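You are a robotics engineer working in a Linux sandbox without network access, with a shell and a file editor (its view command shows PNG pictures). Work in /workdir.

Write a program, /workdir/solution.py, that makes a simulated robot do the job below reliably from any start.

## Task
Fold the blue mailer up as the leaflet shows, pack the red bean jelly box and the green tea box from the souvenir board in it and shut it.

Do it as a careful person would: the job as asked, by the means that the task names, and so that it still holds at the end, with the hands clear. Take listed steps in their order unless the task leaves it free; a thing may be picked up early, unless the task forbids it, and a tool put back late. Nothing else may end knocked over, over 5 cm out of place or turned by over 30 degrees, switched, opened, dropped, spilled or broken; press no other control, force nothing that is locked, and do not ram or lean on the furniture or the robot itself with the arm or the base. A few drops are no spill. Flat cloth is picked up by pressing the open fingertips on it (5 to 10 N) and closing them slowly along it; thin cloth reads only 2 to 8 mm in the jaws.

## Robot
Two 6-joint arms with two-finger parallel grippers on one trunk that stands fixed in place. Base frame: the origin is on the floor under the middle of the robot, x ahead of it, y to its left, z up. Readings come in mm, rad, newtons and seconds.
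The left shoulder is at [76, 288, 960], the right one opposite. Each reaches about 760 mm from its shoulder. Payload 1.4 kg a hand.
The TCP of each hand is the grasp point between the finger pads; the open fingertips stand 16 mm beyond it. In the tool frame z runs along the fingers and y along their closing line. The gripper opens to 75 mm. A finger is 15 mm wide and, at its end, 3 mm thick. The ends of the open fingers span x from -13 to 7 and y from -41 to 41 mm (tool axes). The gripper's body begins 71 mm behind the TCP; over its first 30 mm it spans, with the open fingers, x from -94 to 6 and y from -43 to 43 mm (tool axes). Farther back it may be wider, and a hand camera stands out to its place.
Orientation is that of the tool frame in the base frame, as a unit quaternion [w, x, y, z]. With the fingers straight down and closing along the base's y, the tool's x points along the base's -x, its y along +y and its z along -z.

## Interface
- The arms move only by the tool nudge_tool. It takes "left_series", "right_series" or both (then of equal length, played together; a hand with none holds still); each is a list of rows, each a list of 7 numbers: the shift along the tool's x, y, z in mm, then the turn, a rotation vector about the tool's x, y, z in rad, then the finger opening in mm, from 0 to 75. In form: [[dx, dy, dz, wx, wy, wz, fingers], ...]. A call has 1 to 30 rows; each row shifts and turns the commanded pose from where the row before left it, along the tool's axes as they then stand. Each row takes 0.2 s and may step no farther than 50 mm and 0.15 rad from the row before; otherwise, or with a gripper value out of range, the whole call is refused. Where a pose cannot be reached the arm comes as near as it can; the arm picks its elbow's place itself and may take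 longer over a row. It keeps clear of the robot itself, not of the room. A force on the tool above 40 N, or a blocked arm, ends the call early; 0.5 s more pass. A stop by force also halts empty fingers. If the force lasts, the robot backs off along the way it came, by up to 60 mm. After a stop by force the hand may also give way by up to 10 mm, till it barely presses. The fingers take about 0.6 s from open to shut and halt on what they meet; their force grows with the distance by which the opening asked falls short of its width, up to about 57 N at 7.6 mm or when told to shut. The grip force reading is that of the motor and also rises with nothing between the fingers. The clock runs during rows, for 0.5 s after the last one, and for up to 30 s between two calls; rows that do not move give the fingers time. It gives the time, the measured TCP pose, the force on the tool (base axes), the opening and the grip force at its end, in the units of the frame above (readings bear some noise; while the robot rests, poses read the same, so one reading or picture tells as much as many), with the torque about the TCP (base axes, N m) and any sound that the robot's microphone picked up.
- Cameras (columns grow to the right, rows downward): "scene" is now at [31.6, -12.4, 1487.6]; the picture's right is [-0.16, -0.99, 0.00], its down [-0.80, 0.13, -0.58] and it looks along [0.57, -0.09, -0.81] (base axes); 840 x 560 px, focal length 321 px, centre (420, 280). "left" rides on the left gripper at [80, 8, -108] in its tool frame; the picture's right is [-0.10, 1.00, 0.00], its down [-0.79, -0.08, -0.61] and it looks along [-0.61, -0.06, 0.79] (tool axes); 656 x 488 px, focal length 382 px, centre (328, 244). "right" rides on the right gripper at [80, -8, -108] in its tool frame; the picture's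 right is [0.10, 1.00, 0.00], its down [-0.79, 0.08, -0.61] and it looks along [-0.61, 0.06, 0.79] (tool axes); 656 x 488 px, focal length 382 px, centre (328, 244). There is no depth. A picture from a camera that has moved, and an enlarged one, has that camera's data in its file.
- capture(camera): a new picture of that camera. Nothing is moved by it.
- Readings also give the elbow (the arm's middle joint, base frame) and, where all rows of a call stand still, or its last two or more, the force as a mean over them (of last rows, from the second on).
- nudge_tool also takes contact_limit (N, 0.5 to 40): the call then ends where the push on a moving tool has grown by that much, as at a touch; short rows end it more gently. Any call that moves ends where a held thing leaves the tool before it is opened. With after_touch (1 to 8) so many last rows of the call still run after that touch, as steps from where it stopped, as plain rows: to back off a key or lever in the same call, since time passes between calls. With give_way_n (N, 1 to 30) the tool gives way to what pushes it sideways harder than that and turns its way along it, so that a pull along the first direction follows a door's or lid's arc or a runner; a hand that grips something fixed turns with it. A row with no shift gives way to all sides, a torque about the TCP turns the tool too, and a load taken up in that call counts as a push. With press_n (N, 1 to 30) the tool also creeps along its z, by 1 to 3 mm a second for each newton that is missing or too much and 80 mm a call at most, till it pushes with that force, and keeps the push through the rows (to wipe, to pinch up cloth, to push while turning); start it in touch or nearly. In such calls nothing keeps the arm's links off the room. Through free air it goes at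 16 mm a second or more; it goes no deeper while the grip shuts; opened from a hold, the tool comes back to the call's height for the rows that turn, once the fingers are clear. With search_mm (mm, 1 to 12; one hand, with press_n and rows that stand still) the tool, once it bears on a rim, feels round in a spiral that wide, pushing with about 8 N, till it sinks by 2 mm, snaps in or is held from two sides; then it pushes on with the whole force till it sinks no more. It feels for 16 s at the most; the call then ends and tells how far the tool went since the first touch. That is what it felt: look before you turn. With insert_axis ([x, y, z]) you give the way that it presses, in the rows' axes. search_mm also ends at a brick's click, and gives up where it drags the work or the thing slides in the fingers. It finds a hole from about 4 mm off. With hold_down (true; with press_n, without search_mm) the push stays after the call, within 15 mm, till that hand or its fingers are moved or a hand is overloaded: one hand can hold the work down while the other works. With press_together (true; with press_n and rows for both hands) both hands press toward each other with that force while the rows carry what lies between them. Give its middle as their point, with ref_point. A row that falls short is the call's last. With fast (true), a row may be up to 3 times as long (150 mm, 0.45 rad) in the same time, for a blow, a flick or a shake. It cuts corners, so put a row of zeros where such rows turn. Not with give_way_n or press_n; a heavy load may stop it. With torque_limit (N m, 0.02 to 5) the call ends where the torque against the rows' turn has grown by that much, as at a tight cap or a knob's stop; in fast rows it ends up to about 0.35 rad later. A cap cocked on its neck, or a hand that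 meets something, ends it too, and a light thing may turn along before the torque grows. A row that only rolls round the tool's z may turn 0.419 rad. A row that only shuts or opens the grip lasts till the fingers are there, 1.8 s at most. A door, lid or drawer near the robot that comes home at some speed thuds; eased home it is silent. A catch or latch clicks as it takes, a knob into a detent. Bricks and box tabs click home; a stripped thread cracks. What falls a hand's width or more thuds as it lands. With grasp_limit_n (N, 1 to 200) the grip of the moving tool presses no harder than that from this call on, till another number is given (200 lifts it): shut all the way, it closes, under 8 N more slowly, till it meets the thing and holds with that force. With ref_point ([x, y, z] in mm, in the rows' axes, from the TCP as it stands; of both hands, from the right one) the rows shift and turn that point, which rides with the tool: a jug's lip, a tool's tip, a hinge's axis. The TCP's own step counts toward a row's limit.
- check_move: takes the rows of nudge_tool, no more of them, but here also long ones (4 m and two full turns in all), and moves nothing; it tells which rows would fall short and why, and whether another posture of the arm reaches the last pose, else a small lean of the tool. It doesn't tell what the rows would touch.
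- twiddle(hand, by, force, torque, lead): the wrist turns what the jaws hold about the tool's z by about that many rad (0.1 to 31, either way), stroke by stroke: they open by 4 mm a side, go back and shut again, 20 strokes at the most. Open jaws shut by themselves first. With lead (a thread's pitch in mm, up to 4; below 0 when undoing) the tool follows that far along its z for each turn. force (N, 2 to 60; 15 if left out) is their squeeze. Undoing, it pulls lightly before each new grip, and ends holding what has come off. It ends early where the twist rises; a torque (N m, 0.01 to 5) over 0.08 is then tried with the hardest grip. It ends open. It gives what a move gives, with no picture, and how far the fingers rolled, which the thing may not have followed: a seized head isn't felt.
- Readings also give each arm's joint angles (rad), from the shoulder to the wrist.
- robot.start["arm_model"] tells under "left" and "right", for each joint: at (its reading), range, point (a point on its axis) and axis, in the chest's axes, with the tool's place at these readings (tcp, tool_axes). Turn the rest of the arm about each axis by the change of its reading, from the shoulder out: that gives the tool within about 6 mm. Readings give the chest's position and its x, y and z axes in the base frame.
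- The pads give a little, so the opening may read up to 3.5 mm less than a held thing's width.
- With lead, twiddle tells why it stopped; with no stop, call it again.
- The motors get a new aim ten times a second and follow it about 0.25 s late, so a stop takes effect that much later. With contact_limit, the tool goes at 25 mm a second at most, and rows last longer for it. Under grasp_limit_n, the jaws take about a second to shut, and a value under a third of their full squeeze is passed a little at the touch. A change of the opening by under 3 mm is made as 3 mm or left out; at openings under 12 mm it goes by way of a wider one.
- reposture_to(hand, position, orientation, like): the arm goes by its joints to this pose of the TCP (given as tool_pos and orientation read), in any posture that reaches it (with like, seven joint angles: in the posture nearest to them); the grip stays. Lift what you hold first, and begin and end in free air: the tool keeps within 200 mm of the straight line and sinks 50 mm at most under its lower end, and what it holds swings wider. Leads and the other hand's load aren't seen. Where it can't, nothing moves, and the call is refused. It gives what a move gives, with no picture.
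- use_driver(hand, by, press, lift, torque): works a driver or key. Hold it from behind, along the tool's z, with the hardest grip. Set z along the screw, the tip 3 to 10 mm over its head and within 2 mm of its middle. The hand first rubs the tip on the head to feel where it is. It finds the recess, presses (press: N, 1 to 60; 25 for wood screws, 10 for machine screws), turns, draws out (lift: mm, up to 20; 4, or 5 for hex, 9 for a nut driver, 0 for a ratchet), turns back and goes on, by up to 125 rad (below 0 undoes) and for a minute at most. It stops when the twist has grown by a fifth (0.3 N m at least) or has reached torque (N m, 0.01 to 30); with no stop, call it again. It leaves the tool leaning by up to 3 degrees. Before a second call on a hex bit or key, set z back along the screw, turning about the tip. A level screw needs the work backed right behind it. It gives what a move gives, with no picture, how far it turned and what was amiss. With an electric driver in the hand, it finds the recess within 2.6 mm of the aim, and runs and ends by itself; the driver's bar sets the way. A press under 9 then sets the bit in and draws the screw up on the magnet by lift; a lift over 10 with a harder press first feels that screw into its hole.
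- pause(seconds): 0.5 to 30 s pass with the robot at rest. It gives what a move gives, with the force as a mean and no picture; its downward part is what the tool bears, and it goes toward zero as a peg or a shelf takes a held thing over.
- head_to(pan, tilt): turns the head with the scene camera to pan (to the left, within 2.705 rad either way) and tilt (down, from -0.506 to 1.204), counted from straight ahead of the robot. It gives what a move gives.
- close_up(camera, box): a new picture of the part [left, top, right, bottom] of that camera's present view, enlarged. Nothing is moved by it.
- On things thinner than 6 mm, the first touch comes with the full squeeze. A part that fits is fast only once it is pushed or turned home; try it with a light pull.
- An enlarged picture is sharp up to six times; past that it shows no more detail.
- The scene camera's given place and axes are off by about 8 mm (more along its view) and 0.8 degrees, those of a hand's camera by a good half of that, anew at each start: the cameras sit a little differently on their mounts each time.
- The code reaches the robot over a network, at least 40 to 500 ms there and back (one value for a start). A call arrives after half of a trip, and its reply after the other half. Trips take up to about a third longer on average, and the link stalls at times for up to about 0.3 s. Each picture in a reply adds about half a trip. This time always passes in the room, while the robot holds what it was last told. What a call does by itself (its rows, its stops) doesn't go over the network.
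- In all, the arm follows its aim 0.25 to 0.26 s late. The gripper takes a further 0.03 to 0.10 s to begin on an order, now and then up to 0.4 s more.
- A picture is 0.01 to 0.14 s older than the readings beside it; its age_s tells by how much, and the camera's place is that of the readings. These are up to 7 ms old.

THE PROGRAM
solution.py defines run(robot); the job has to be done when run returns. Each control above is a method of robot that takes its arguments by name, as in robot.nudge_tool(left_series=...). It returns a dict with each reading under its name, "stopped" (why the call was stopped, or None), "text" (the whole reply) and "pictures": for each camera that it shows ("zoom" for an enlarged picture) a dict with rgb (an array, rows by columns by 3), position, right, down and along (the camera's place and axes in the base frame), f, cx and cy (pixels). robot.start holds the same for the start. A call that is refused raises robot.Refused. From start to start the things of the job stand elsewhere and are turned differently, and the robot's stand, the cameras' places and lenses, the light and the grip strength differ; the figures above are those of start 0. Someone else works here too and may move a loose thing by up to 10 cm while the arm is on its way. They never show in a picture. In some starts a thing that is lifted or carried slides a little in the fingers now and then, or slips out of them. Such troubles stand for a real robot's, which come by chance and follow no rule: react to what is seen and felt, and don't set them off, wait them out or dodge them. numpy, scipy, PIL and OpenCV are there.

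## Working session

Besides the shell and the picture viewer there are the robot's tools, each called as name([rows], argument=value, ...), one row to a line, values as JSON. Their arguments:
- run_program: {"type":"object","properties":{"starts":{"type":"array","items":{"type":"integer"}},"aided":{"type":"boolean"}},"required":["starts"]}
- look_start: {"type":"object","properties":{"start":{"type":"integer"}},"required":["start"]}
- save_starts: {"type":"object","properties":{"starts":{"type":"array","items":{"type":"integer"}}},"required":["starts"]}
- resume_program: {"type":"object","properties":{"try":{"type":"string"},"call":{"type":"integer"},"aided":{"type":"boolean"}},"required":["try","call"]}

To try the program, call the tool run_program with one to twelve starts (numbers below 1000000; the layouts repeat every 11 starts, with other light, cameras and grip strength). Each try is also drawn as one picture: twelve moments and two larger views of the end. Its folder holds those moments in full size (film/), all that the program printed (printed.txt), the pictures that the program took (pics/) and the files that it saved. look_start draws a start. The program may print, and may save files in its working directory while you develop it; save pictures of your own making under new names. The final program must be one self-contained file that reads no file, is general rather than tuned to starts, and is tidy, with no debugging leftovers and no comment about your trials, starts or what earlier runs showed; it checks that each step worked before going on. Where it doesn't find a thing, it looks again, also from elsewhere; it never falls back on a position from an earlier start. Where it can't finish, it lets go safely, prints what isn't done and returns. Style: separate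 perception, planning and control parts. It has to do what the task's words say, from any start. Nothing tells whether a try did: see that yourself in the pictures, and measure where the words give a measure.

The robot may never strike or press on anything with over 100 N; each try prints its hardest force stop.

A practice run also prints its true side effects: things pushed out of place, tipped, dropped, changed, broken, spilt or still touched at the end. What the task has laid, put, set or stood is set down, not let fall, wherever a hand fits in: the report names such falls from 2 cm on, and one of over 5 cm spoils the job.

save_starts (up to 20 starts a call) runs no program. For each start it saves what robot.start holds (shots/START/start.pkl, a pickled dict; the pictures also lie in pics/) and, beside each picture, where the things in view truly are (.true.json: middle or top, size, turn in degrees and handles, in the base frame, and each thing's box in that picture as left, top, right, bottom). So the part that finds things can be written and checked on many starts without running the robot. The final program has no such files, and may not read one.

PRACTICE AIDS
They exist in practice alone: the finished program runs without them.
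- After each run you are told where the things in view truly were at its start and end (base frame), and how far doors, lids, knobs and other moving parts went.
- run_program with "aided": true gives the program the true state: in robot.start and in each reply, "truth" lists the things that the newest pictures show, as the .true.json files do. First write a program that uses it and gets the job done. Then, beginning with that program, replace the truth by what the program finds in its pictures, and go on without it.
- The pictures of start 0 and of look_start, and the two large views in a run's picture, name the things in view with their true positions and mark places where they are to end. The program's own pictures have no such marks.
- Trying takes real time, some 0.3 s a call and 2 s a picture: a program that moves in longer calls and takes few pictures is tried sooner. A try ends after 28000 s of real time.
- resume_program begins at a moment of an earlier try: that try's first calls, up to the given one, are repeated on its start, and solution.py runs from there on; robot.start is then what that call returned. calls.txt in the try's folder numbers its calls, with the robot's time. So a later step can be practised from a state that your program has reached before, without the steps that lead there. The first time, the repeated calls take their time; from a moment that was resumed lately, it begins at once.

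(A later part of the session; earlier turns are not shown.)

run_program(starts=[3016,3017,3018,3019,3022,3024], aided=true)

```text
start 3016: the program ran to its end; ended at 1064 s after 516 calls; force stops 0; side effects: none; picture: runs/093_start3016/film.png
truly, at the start (base frame, mm): blue mailer middle [422.0, 282.0, 746.0], turned -55.0 degrees; red bean jelly box middle [566.0, -69.0, 761.0], turned 166.0 degrees; blue mailer inside top [426.0, 284.0, 748.0], turned -55.0 degrees; green tea box middle [542.0, -168.0, 762.0], turned 166.0 degrees; blue mailer left front ear middle [284.0, 326.0, 746.0], turned to -0.0 degrees (shut 90.0, open 0.0); blue mailer front wall middle [350.0, 231.0, 746.0], turned to 0.0 degrees (shut 90.0, open 0.0); blue mailer left outer wall middle [350.0, 385.0, 746.0], turned to -0.0 degrees (shut 90.0, open 0.0); blue mailer left wall top middle [329.0, 414.0, 746.0], turned to 0.0 degrees (shut 90.0, open 0.0); blue mailer right front ear middle [417.0, 138.0, 746.0], turned to -0.0 degrees (shut 90.0, open 0.0); blue mailer left inner wall middle [309.0, 443.0, 746.0], turned to 0.0 degrees (shut 90.0, open 0.0); blue mailer left back ear middle [428.0, 427.0, 746.0], turned to 0.0 degrees (shut 90.0, open 0.0); blue mailer back wall middle [495.0, 333.0, 746.0], turned to -0.0 degrees (shut 90.0, open 0.0); blue mailer right outer wall middle [495.0, 179.0, 746.0], turned to -0.0 degrees (shut 90.0, open 0.0); blue mailer right wall top middle [515.0, 150.0, 746.0], turned to 0.0 degrees (shut 90.0, open 0.0); blue mailer right back ear middle [560.0, 238.0, 746.0], turned to 0.0 degrees (shut 90.0, open 0.0); blue mailer right inner wall middle [536.0, 121.0, 746.0], turned to 0.0 degrees (shut 90.0,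 open 0.0)
truly, at the end (base frame, mm): blue mailer middle [389.0, 144.0, 746.0], turned -97.0 degrees; red bean jelly box middle [566.0, -69.0, 761.0], turned 166.0 degrees; blue mailer inside top [393.0, 143.0, 748.0], turned -97.0 degrees; green tea box middle [542.0, -168.0, 762.0], turned 166.0 degrees; blue mailer left wall top middle [404.0, 275.0, 801.0], turned to 57.6 degrees (shut 90.0, open 0.0); blue mailer left inner wall middle [401.0, 244.0, 813.0], turned to 53.9 degrees (shut 90.0, open 0.0); blue mailer left lid wing middle [457.0, 243.0, 866.0], turned to 0.1 degrees (shut 90.0, open 0.0); blue mailer left front ear middle [364.0, 237.0, 780.0], turned to 89.4 degrees (shut 90.0, open 0.0); blue mailer left outer wall middle [402.0, 256.0, 772.0], turned to 51.7 degrees (shut 90.0, open 0.0); blue mailer left back ear middle [431.0, 230.0, 778.0], turned to 89.1 degrees (shut 90.0, open 0.0); blue mailer tuck flap middle [442.0, 138.0, 950.0], turned to 5.0 degrees (shut 90.0, open 0.0); blue mailer front wall middle [329.0, 151.0, 778.0], turned to 82.7 degrees (shut 90.0, open 0.0); blue mailer lid middle [445.0, 137.0, 866.0], turned to 1.0 degrees (shut 90.0, open 0.0); blue mailer back wall middle [445.0, 137.0, 779.0], turned to 89.5 degrees (shut 90.0, open 0.0)
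truly, parts that move: blue mailer left front ear turns from 90 (shut) to 0 (open) degrees: -0 at the start, -5.4 to 154.6 on the way, 89.4 at the end; blue mailer front wall turns from 90 (shut) to 0 (open) degrees: 0 at the start, 0 to 138.6 on the way, 82.7 at the end; blue mailer left outer wall turns from 90 (shut) to 0 (open) degrees: -0 at the start, -0 to 90.4 on the way, 51.7 at the end; blue mailer left wall top turns from 90 (shut) to 0 (open) degrees: 0 at the start, 0 to 98.4 on the way, 57.6 at the end; blue mailer right front ear turns from 90 (shut) to 0 (open) degrees: -0 at the start, -5.4 to 150.3 on the way, 89.1 at the end; blue mailer left inner wall turns from 90 (shut) to 0 (open) degrees: 0 at the start, 0 to 95.1 on the way, 53.9 at the end; blue mailer left back ear turns from 90 (shut) to 0 (open) degrees: 0 at the start, -45.5 to 150.1 on the way, 89.1 at the end; blue mailer back wall turns from 90 (shut) to 0 (open) degrees: -0 at the start, -0 to 152.5 on the way, 89.5 at the end
DONE rais-front rais-front ~ rais-tuck lift-lid fold-the fold-the ~ ~ fold-bearL ~ fold-bearR fold-fearL fold-fearR rais-L set-back roll-L roll-L ! roll-L ! roll-L ! roll-L ! roll-L ! roll-L ! Gave up (could not roll the side wall L): the mailer is not folded up, the red bean jelly  cpu 109 wall 1377

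start 3017: the program ran to its end; ended at 1057 s after 506 calls; force stops 0; side effects: none; picture: runs/093_start3017/film.png
truly, at the start (base frame, mm): blue mailer middle [460.0, 40.0, 743.0], turned -128.0 degrees; red bean jelly box middle [440.0, -352.0, 758.0], turned -147.0 degrees; blue mailer inside top [463.0, 37.0, 744.0], turned -128.0 degrees; green tea box middle [492.0, -430.0, 757.0], turned -147.0 degrees; blue mailer left front ear middle [462.0, 184.0, 743.0], turned to -0.0 degrees (shut 90.0, open 0.0); souvenir board middle [467.0, -393.0, 746.0], turned -147.0 degrees; blue mailer front wall middle [390.0, 94.0, 743.0], turned to 0.0 degrees (shut 90.0, open 0.0); blue mailer left inner wall middle [582.0, 195.0, 743.0], turned to 0.0 degrees (shut 90.0, open 0.0); blue mailer left wall top middle [560.0, 167.0, 743.0], turned to 0.0 degrees (shut 90.0, open 0.0); blue mailer left outer wall middle [538.0, 139.0, 743.0], turned to -0.0 degrees (shut 90.0, open 0.0)
truly, at the end (base frame, mm): blue mailer middle [411.0, 76.0, 743.0], turned -94.0 degrees; red bean jelly box middle [440.0, -352.0, 758.0], turned -147.0 degrees; blue mailer inside top [415.0, 75.0, 744.0], turned -94.0 degrees; green tea box middle [492.0, -430.0, 757.0], turned -147.0 degrees; souvenir board middle [467.0, -393.0, 746.0], turned -147.0 degrees; blue mailer left lid wing middle [475.0, 178.0, 863.0], turned to 0.9 degrees (shut 90.0, open 0.0); blue mailer left wall top middle [417.0, 166.0, 808.0], turned to 90.2 degrees (shut 90.0, open 0.0); blue mailer left front ear middle [385.0, 167.0, 774.0], turned to 89.5 degrees (shut 90.0, open 0.0); blue mailer left outer wall middle [417.0, 169.0, 775.0], turned to 89.6 degrees (shut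 90.0, open 0.0); blue mailer left inner wall middle [417.0, 162.0, 776.0], turned to 89.2 degrees (shut 90.0, open 0.0); blue mailer left back ear middle [449.0, 163.0, 774.0], turned to 89.5 degrees (shut 90.0, open 0.0)
truly, parts that move: blue mailer left front ear turns from 90 (shut) to 0 (open) degrees: -0 at the start, -8.4 to 151 on the way, 89.5 at the end; blue mailer front wall turns from 90 (shut) to 0 (open) degrees: 0 at the start, 0 to 140.5 on the way, 89.4 at the end; blue mailer left inner wall turns from 90 (shut) to 0 (open) degrees: 0 at the start, 0 to 99 on the way, 89.2 at the end; blue mailer left wall top turns from 90 (shut) to 0 (open) degrees: 0 at the start, 0 to 98.3 on the way, 90.2 at the end; blue mailer left outer wall turns from 90 (shut) to 0 (open) degrees: -0 at the start, -0 to 90.4 on the way, 89.6 at the end; blue mailer right front ear turns from 90 (shut) to 0 (open) degrees: -0 at the start, -8.4 to 154.1 on the way, 89.5 at the end; blue mailer right outer wall turns from 90 (shut) to 0 (open) degrees: -0 at the start, -0.2 to 90.4 on the way, 89.6 at the end; blue mailer right wall top turns from 90 (shut) to 0 (open) degrees: 0 at the start, -0.2 to 98.4 on the way, 80.3 at the end
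EXC Halt() [('run', 2549), ('work', 2520), ('next_step', 2497), ('_stop', 2716)]
rais-front ~ rais-tuck ~ lift-lid fold-the fold-the ~ fold-bearL ~ fold-bearR fold-fearL fold-fearR rais-L set-back roll-L rais-R roll-R cpu 94 wall 1489

start 3018: the program ran to its end; ended at 1044 s after 517 calls; force stops 0; side effects: none; picture: runs/093_start3018/film.png
truly, at the start (base frame, mm): blue mailer middle [455.0, -51.0, 736.0], turned -117.0 degrees; red bean jelly box middle [440.0, -319.0, 751.0], turned -151.0 degrees; blue mailer inside top [458.0, -53.0, 738.0], turned -117.0 degrees; green tea box middle [486.0, -404.0, 750.0], turned -151.0 degrees; blue mailer front wall middle [376.0, -11.0, 736.0], turned to 0.0 degrees (shut 90.0, open 0.0); blue mailer right front ear middle [324.0, -113.0, 736.0], turned to -0.0 degrees (shut 90.0, open 0.0); blue mailer left front ear middle [429.0, 91.0, 736.0], turned to -0.0 degrees (shut 90.0, open 0.0); blue mailer right outer wall middle [397.0, -163.0, 736.0], turned to -0.0 degrees (shut 90.0, open 0.0); blue mailer left outer wall middle [512.0, 61.0, 736.0], turned to -0.0 degrees (shut 90.0, open 0.0); blue mailer right wall top middle [381.0, -195.0, 736.0], turned to 0.0 degrees (shut 90.0, open 0.0); blue mailer left wall top middle [529.0, 93.0, 736.0], turned to 0.0 degrees (shut 90.0, open 0.0); blue mailer right inner wall middle [365.0, -226.0, 736.0], turned to 0.0 degrees (shut 90.0, open 0.0); blue mailer back wall middle [534.0, -92.0, 736.0], turned to -0.0 degrees (shut 90.0, open 0.0); blue mailer left inner wall middle [545.0, 124.0, 736.0], turned to 0.0 degrees (shut 90.0, open 0.0); blue mailer right back ear middle [481.0, -193.0, 736.0], turned to 0.0 degrees (shut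 90.0, open 0.0); blue mailer left back ear middle [585.0, 11.0, 736.0], turned to 0.0 degrees (shut 90.0, open 0.0)
truly, at the end (base frame, mm): blue mailer middle [407.0, 90.0, 736.0], turned -97.0 degrees; red bean jelly box middle [440.0, -319.0, 751.0], turned -151.0 degrees; blue mailer inside top [411.0, 89.0, 738.0], turned -97.0 degrees; green tea box middle [486.0, -404.0, 750.0], turned -151.0 degrees; souvenir board middle [464.0, -364.0, 740.0], turned -151.0 degrees; blue mailer left wall top middle [425.0, 224.0, 789.0], turned to 54.0 degrees (shut 90.0, open 0.0); blue mailer left inner wall middle [421.0, 194.0, 804.0], turned to 55.5 degrees (shut 90.0, open 0.0); blue mailer left lid wing middle [481.0, 187.0, 856.0], turned to -0.7 degrees (shut 90.0, open 0.0); blue mailer left front ear middle [384.0, 184.0, 770.0], turned to 89.3 degrees (shut 90.0, open 0.0); blue mailer left outer wall middle [422.0, 204.0, 761.0], turned to 49.2 degrees (shut 90.0, open 0.0); blue mailer left back ear middle [452.0, 177.0, 768.0], turned to 84.5 degrees (shut 90.0, open 0.0); blue mailer tuck flap middle [460.0, 83.0, 939.0], turned to 14.8 degrees (shut 90.0, open 0.0)
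truly, parts that move: blue mailer front wall turns from 90 (shut) to 0 (open) degrees: 0 at the start, 0 to 138.3 on the way, 82.5 at the end; blue mailer right front ear turns from 90 (shut) to 0 (open) degrees: -0 at the start, -5 to 156.2 on the way, 90.1 at the end; blue mailer left front ear turns from 90 (shut) to 0 (open) degrees: -0 at the start, -5 to 154.1 on the way, 89.3 at the end; blue mailer right outer wall turns from 90 (shut) to 0 (open) degrees: -0 at the start, -0.1 to 2.7 on the way, 0 at the end; blue mailer left outer wall turns from 90 (shut) to 0 (open) degrees: -0 at the start, -0 to 90.4 on the way, 49.2 at the end; blue mailer right wall top turns from 90 (shut) to 0 (open) degrees: 0 at the start, -0.2 to 0 on the way, -0 at the end; blue mailer left wall top turns from 90 (shut) to 0 (open) degrees: 0 at the start, 0 to 92.9 on the way, 54 at the end; blue mailer right inner wall turns from 90 (shut) to 0 (open) degrees: 0 at the start, 0 to 0.3 on the way, 0.1 at the end
DONE rais-front ~ rais-tuck lift-lid ! fold-the fold-the fold-bearL ~ fold-bearR fold-fearL fold-fearR rais-L ~ set-back roll-L set-back roll-L ! roll-L ! roll-L ! roll-L ! roll-L ! roll-L ! Gave up (could not roll the side wall L): the mailer is not folded up, the red bean jelly  cpu 99 wall 1376

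start 3019: the program ran to its end; ended at 1295 s after 611 calls; force stops 0; side effects: none; picture: runs/093_start3019/film.png
truly, at the start (base frame, mm): blue mailer middle [441.0, 222.0, 742.0], turned -67.0 degrees; red bean jelly box middle [571.0, -101.0, 756.0], turned -116.0 degrees; blue mailer inside top [444.0, 224.0, 744.0], turned -67.0 degrees; green tea box middle [663.0, -146.0, 756.0], turned -116.0 degrees; blue mailer front wall middle [359.0, 187.0, 742.0], turned to 0.0 degrees (shut 90.0, open 0.0); blue mailer right front ear middle [406.0, 82.0, 742.0], turned to -0.0 degrees (shut 90.0, open 0.0); blue mailer left front ear middle [315.0, 293.0, 742.0], turned to -0.0 degrees (shut 90.0, open 0.0); blue mailer right outer wall middle [491.0, 107.0, 742.0], turned to -0.0 degrees (shut 90.0, open 0.0); blue mailer left outer wall middle [391.0, 338.0, 742.0], turned to -0.0 degrees (shut 90.0, open 0.0); blue mailer right wall top middle [505.0, 74.0, 742.0], turned to 0.0 degrees (shut 90.0, open 0.0); blue mailer back wall middle [523.0, 258.0, 742.0], turned to -0.0 degrees (shut 90.0, open 0.0); blue mailer left wall top middle [376.0, 371.0, 742.0], turned to 0.0 degrees (shut 90.0, open 0.0); blue mailer right back ear middle [567.0, 151.0, 742.0], turned to 0.0 degrees (shut 90.0, open 0.0); blue mailer right inner wall middle [519.0, 41.0, 742.0], turned to 0.0 degrees (shut 90.0, open 0.0); blue mailer left back ear middle [475.0, 363.0, 742.0], turned to 0.0 degrees (shut 90.0, open 0.0); blue mailer left inner wall middle [362.0, 403.0, 742.0], turned to 0.0 degrees (shut 90.0, open 0.0)
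truly, at the end (base frame, mm): blue mailer middle [417.0, 163.0, 742.0], turned -88.0 degrees; red bean jelly box middle [571.0, -101.0, 756.0], turned -116.0 degrees; blue mailer inside top [421.0, 163.0, 744.0], turned -88.0 degrees; green tea box middle [663.0, -146.0, 756.0], turned -116.0 degrees; blue mailer left lid wing middle [473.0, 271.0, 862.0], turned to 0.2 degrees (shut 90.0, open 0.0); blue mailer left wall top middle [413.0, 253.0, 808.0], turned to 83.0 degrees (shut 90.0, open 0.0); blue mailer left front ear middle [381.0, 252.0, 774.0], turned to 89.5 degrees (shut 90.0, open 0.0); blue mailer left outer wall middle [413.0, 257.0, 775.0], turned to 89.6 degrees (shut 90.0, open 0.0); blue mailer left inner wall middle [413.0, 249.0, 776.0], turned to 96.3 degrees (shut 90.0, open 0.0); blue mailer left back ear middle [445.0, 254.0, 774.0], turned to 89.5 degrees (shut 90.0, open 0.0); blue mailer tuck flap middle [478.0, 165.0, 946.0], turned to 3.3 degrees (shut 90.0, open 0.0); blue mailer lid middle [477.0, 165.0, 862.0], turned to -0.0 degrees (shut 90.0, open 0.0); blue mailer front wall middle [359.0, 161.0, 774.0], turned to 88.2 degrees (shut 90.0, open 0.0); blue mailer back wall middle [474.0, 165.0, 775.0], turned to 88.3 degrees (shut 90.0, open 0.0)
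truly, parts that move: blue mailer front wall turns from 90 (shut) to 0 (open) degrees: 0 at the start, 0 to 141.3 on the way, 88.2 at the end; blue mailer right front ear turns from 90 (shut) to 0 (open) degrees: -0 at the start, -10.2 to 153.3 on the way, 89.5 at the end; blue mailer left front ear turns from 90 (shut) to 0 (open) degrees: -0 at the start, -10.2 to 153.4 on the way, 89.5 at the end; blue mailer right outer wall turns from 90 (shut) to 0 (open) degrees: -0 at the start, -0 to 90.4 on the way, 89.4 at the end; blue mailer left outer wall turns from 90 (shut) to 0 (open) degrees: -0 at the start, -0 to 90.4 on the way, 89.6 at the end; blue mailer right wall top turns from 90 (shut) to 0 (open) degrees: 0 at the start, -0.3 to 98.7 on the way, 72.3 at the end; blue mailer back wall turns from 90 (shut) to 0 (open) degrees: -0 at the start, -0.2 to 148.7 on the way, 88.3 at the end; blue mailer left wall top turns from 90 (shut) to 0 (open) degrees: 0 at the start, -0.1 to 98 on the way, 83 at the end
DONE rais-front rais-front ~ rais-tuck ~ lift-lid fold-the fold-the ~ fold-bearL fold-bearR fold-fearL fold-fearR rais-L set-back roll-L rais-R roll-R roll-R ! roll-R ! roll-R ! roll-R ! roll-R ! roll-R ! Gave up (could not roll the side wall R): the mailer is not folded up, the red bean jelly  cpu 114 wall 1683

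start 3022: the program ran to its end; ended at 1279 s after 586 calls; force stops 0; side effects: none; picture: runs/093_start3022/film.png
truly, at the start (base frame, mm): blue mailer middle [451.0, 256.0, 744.0], turned -89.0 degrees; red bean jelly box middle [445.0, -147.0, 759.0], turned -98.0 degrees; blue mailer inside top [455.0, 256.0, 746.0], turned -89.0 degrees; green tea box middle [542.0, -160.0, 758.0], turned -98.0 degrees; blue mailer left inner wall middle [448.0, 453.0, 744.0], turned to 0.0 degrees (shut 90.0, open 0.0); blue mailer left front ear middle [361.0, 369.0, 744.0], turned to -0.0 degrees (shut 90.0, open 0.0); blue mailer left wall top middle [448.0, 418.0, 744.0], turned to 0.0 degrees (shut 90.0, open 0.0); blue mailer left outer wall middle [449.0, 382.0, 744.0], turned to -0.0 degrees (shut 90.0, open 0.0); blue mailer left back ear middle [537.0, 372.0, 744.0], turned to 0.0 degrees (shut 90.0, open 0.0); blue mailer front wall middle [362.0, 254.0, 744.0], turned to 0.0 degrees (shut 90.0, open 0.0); souvenir board middle [496.0, -153.0, 748.0], turned -98.0 degrees
truly, at the end (base frame, mm): blue mailer middle [417.0, 199.0, 744.0], turned -81.0 degrees; red bean jelly box middle [445.0, -147.0, 759.0], turned -98.0 degrees; blue mailer inside top [420.0, 199.0, 746.0], turned -81.0 degrees; green tea box middle [542.0, -160.0, 758.0], turned -98.0 degrees; blue mailer left lid wing middle [464.0, 313.0, 864.0], turned to 0.4 degrees (shut 90.0, open 0.0); blue mailer left wall top middle [403.0, 288.0, 810.0], turned to 71.6 degrees (shut 90.0, open 0.0); blue mailer left front ear middle [371.0, 283.0, 776.0], turned to 89.5 degrees (shut 90.0, open 0.0); blue mailer left outer wall middle [403.0, 291.0, 777.0],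 turned to 89.5 degrees (shut 90.0, open 0.0); blue mailer left inner wall middle [404.0, 281.0, 779.0], turned to 102.4 degrees (shut 90.0, open 0.0); blue mailer tuck flap middle [484.0, 209.0, 947.0], turned to 3.5 degrees (shut 90.0, open 0.0); blue mailer lid middle [480.0, 208.0, 864.0], turned to 0.7 degrees (shut 90.0, open 0.0); blue mailer front wall middle [359.0, 190.0, 776.0], turned to 87.9 degrees (shut 90.0, open 0.0); blue mailer back wall middle [475.0, 207.0, 777.0], turned to 85.9 degrees (shut 90.0, open 0.0)
truly, parts that move: blue mailer left inner wall turns from 90 (shut) to 0 (open) degrees: 0 at the start, 0 to 103.1 on the way, 102.4 at the end; blue mailer left front ear turns from 90 (shut) to 0 (open) degrees: -0 at the start, -8.4 to 148 on the way, 89.5 at the end; blue mailer left wall top turns from 90 (shut) to 0 (open) degrees: 0 at the start, 0 to 97.6 on the way, 71.6 at the end; blue mailer left outer wall turns from 90 (shut) to 0 (open) degrees: -0 at the start, -7.5 to 90.4 on the way, 89.5 at the end; blue mailer left back ear turns from 90 (shut) to 0 (open) degrees: 0 at the start, -41.4 to 140.7 on the way, 89.5 at the end; blue mailer front wall turns from 90 (shut) to 0 (open) degrees: 0 at the start, -0.4 to 139.9 on the way, 87.9 at the end; blue mailer back wall turns from 90 (shut) to 0 (open) degrees: -0 at the start, -0.1 to 151.4 on the way, 85.9 at the end; blue mailer right front ear turns from 90 (shut) to 0 (open) degrees: -0 at the start, -7.1 to 154.3 on the way, 91.5 at the end
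DONE rais-fearL ~ rais-front rais-tuck ~ lift-lid flat-fearL ! flat-fearL ! fold-the fold-the ~ fold-bearL ~ fold-bearR fold-fearL fold-fearR rais-L set-back ~ roll-L roll-L ! roll-L ! roll-L ! roll-L ! roll-L ! roll-L ! Gave up (could not roll the side wall L): the mailer is not folded up, the red bean jelly  cpu 122 wall 1626

start 3024: the program ran to its end; ended at 1065 s after 496 calls; force stops 0; side effects: none; picture: runs/093_start3024/film.png
truly, at the start (base frame, mm): blue mailer middle [426.0, 267.0, 747.0], turned -61.0 degrees; red bean jelly box middle [577.0, -98.0, 762.0], turned 8.0 degrees; blue mailer inside top [430.0, 269.0, 748.0], turned -61.0 degrees; green tea box middle [564.0, -5.0, 761.0], turned 8.0 degrees; blue mailer front wall middle [349.0, 224.0, 747.0], turned to 0.0 degrees (shut 90.0, open 0.0); blue mailer left front ear middle [294.0, 325.0, 747.0], turned to -0.0 degrees (shut 90.0, open 0.0); blue mailer left outer wall middle [365.0, 377.0, 747.0], turned to -0.0 degrees (shut 90.0, open 0.0); blue mailer left wall top middle [347.0, 409.0, 747.0], turned to 0.0 degrees (shut 90.0, open 0.0); blue mailer right front ear middle [406.0, 124.0, 747.0], turned to -0.0 degrees (shut 90.0, open 0.0); blue mailer left inner wall middle [330.0, 439.0, 747.0], turned to 0.0 degrees (shut 90.0, open 0.0); blue mailer left back ear middle [447.0, 411.0, 747.0], turned to 0.0 degrees (shut 90.0, open 0.0); blue mailer back wall middle [504.0, 311.0, 747.0], turned to -0.0 degrees (shut 90.0, open 0.0); blue mailer right outer wall middle [488.0, 157.0, 747.0], turned to -0.0 degrees (shut 90.0, open 0.0); blue mailer right wall top middle [505.0, 126.0, 747.0], turned to 0.0 degrees (shut 90.0, open 0.0); blue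 mailer right back ear middle [559.0, 210.0, 747.0], turned to 0.0 degrees (shut 90.0, open 0.0); blue mailer right inner wall middle [523.0, 95.0, 747.0], turned to 0.0 degrees (shut 90.0, open 0.0)
truly, at the end (base frame, mm): blue mailer middle [394.0, 176.0, 747.0], turned -95.0 degrees; red bean jelly box middle [577.0, -98.0, 762.0], turned 8.0 degrees; blue mailer inside top [398.0, 176.0, 748.0], turned -95.0 degrees; green tea box middle [564.0, -5.0, 761.0], turned 8.0 degrees; blue mailer left wall top middle [402.0, 266.0, 813.0], turned to 69.7 degrees (shut 90.0, open 0.0); blue mailer left lid wing middle [467.0, 277.0, 867.0], turned to 0.3 degrees (shut 90.0, open 0.0); blue mailer left front ear middle [369.0, 269.0, 779.0], turned to 89.5 degrees (shut 90.0, open 0.0); blue mailer left outer wall middle [402.0, 269.0, 780.0], turned to 89.7 degrees (shut 90.0, open 0.0); blue mailer left inner wall middle [401.0, 261.0, 782.0], turned to 107.5 degrees (shut 90.0, open 0.0); blue mailer left back ear middle [435.0, 263.0, 780.0], turned to 89.5 degrees (shut 90.0, open 0.0); blue mailer tuck flap middle [462.0, 171.0, 950.0], turned to 2.5 degrees (shut 90.0, open 0.0); blue mailer front wall middle [337.0, 181.0, 779.0], turned to 87.5 degrees (shut 90.0, open 0.0); blue mailer lid middle [459.0, 171.0, 867.0], turned to 0.7 degrees (shut 90.0, open 0.0); blue mailer back wall middle [453.0, 171.0, 779.0], turned to 85.9 degrees (shut 90.0, open 0.0)
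truly, parts that move: blue mailer front wall turns from 90 (shut) to 0 (open) degrees: 0 at the start, 0 to 138.1 on the way, 87.5 at the end; blue mailer left front ear turns from 90 (shut) to 0 (open) degrees: -0 at the start, -4.6 to 152.5 on the way, 89.5 at the end; blue mailer left outer wall turns from 90 (shut) to 0 (open) degrees: -0 at the start, -0 to 90.4 on the way, 89.7 at the end; blue mailer left wall top turns from 90 (shut) to 0 (open) degrees: 0 at the start, -0.2 to 98 on the way, 69.7 at the end; blue mailer right front ear turns from 90 (shut) to 0 (open) degrees: -0 at the start, -4.6 to 150.1 on the way, 89 at the end; blue mailer left inner wall turns from 90 (shut) to 0 (open) degrees: 0 at the start, -0.1 to 107.8 on the way, 107.5 at the end; blue mailer left back ear turns from 90 (shut) to 0 (open) degrees: 0 at the start, -32.2 to 142.8 on the way, 89.5 at the end; blue mailer back wall turns from 90 (shut) to 0 (open) degrees: -0 at the start, -0 to 149.2 on the way, 85.9 at the end
DONE rais-front ~ rais-tuck ~ lift-lid fold-the ~ fold-the ~ fold-bearL fold-bearR fold-fearL fold-fearR rais-L set-back roll-L roll-L ! roll-L ! roll-L ! roll-L ! roll-L ! roll-L ! Gave up (could not roll the side wall L): the mailer is not folded up, the red bean jelly  cpu 133 wall 1420
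```

```bash
cd /workdir && ls src dev | head -150 && tail -40 runs/093_start3016/log.txt
```

```text
dev:
aid.py
aid_088.py
cal.py
cal1.py
cal2.py
cal3.py
cal_0.pkl
cal_1.pkl
cal_10.pkl
calx.py
ck.py
cmp.py
data.py
dbg.py
draw.py
e1.py
e10.py
e11.py
e12.py
e13.py
e14.py
e15.py
e16.py
e17.py
e18.py
e19.py
e2.py
e20.py
e21.py
e22.py
e23.py
e24.py
e25.py
e26.py
e27.py
e28.py
e29.py
e3.py
e30.py
e31.py
e32.py
e33.py
e34.py
e35.py
e4.py
e40.py
e41.py
e42.py
e43.py
e44.py
e45.py
e46.py
e47.py
e5.py
e6.py
e7.py
e8.py
e9.py
fail.py
fr1.py
gds.py
geo.py
job_ctx5.py
job_ctx7a.py
job_ctx7b.py
job_ctx7c.py
job_ctx8a.py
job_ctx9a.py
job_ctx9b.py
kp.py
last.sh
lg.py
lib0.py
lift_pinch.py
lint.py
lk.py
mk.sh
mock.py
mockall.sh
mon.sh
mont.py
ob.py
ob2.py
off.py
ops.py
sag.py
sag2.py
show.py
sol_088.py
sol_090.py
src_ctx10a
src_ctx11a
src_ctx12a
src_ctx13a
src_ctx14a
src_ctx15a
src_ctx16a
sub.py
tail.py
tip1.py
top.py
trk.py
util.py
verify.py
why.py

src:
10_geometry.py
20_mailer.py
30_arm.py
40_vision.py
42_scene.py
43_goods.py
44_tracker.py
46_eyes.py
50_room.py
55_planner.py
60_body.py
62_hands.py
66_skills.py
80_job.py
  true_up #403 [66 88 96] g0/34 F9,22
  true_up #404 [65 68 99] g0/34 F9,22
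  true_up #405 [ 65  56 104] g0/34 F9,24
  true_up #407 [ 66  79 103] g0/34 F11,22
SAW #413 0.92 back=91 lid=4 
STEP roll the side wall L: left 6.1 6.1 #413 t=895
  take #416 [ 22 -63  43] g19/0 F5,6
  take #417 [ 21 -62  43] g2/50 F3,6
  take #418 [ 21 -60  44] g2/50 F3,5
  roll_side #422 [-182    5   93] g0/39 F5,13
  roll_side #423 [-133    4  120] g20/0 F7,12
  roll_side #424 [-99   5 119] g45/0 F5,13
  roll_side #425 [-83   6 102] g62/0 F5,14
  roll_side #426 [-72   6  75] g72/0 F5,14
  roll_side #429 [-69   2  46] g69/0 F2,14
  roll_side #430 [-70   6  36] g61/0 F4,14
  roll_side #433 [-76   4  23] g49/0 F4,13
  roll_side #434 [-81   5  20] g35/0 F3,12
  _q #435 [-88   8  20] g17/9 F5,12
  roll_side #438 [-93   8  92] g30/0 F4,13
SAW #446 0.88 innerL=56 topL=56 wingL=-1 
STEP roll the side wall L: left inf inf #446 t=957
PRINT Trying to roll the side wall L: no way was found
SAW #457 0.88  
STEP roll the side wall L: left inf inf #457 t=974
PRINT Trying to roll the side wall L: no way was found
SAW #467 0.88  
STEP roll the side wall L: left inf inf #467 t=990
PRINT Trying to roll the side wall L: no way was found
SAW #477 0.89  
STEP roll the side wall L: left inf inf #477 t=1005
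PRINT Trying to roll the side wall L: no way was found
SAW #488 0.89  
STEP roll the side wall L: left inf inf #488 t=1021
PRINT Trying to roll the side wall L: no way was found
SAW #498 0.89  
STEP roll the side wall L: left inf inf #498 t=1035
PRINT Trying to roll the side wall L: no way was found
SAW #508 0.89  
PRINT Gave up (could not roll the side wall L): the mailer is not folded up, the red bean jelly box is not packed, the green tea box is not packed, the lid is not shut.
```

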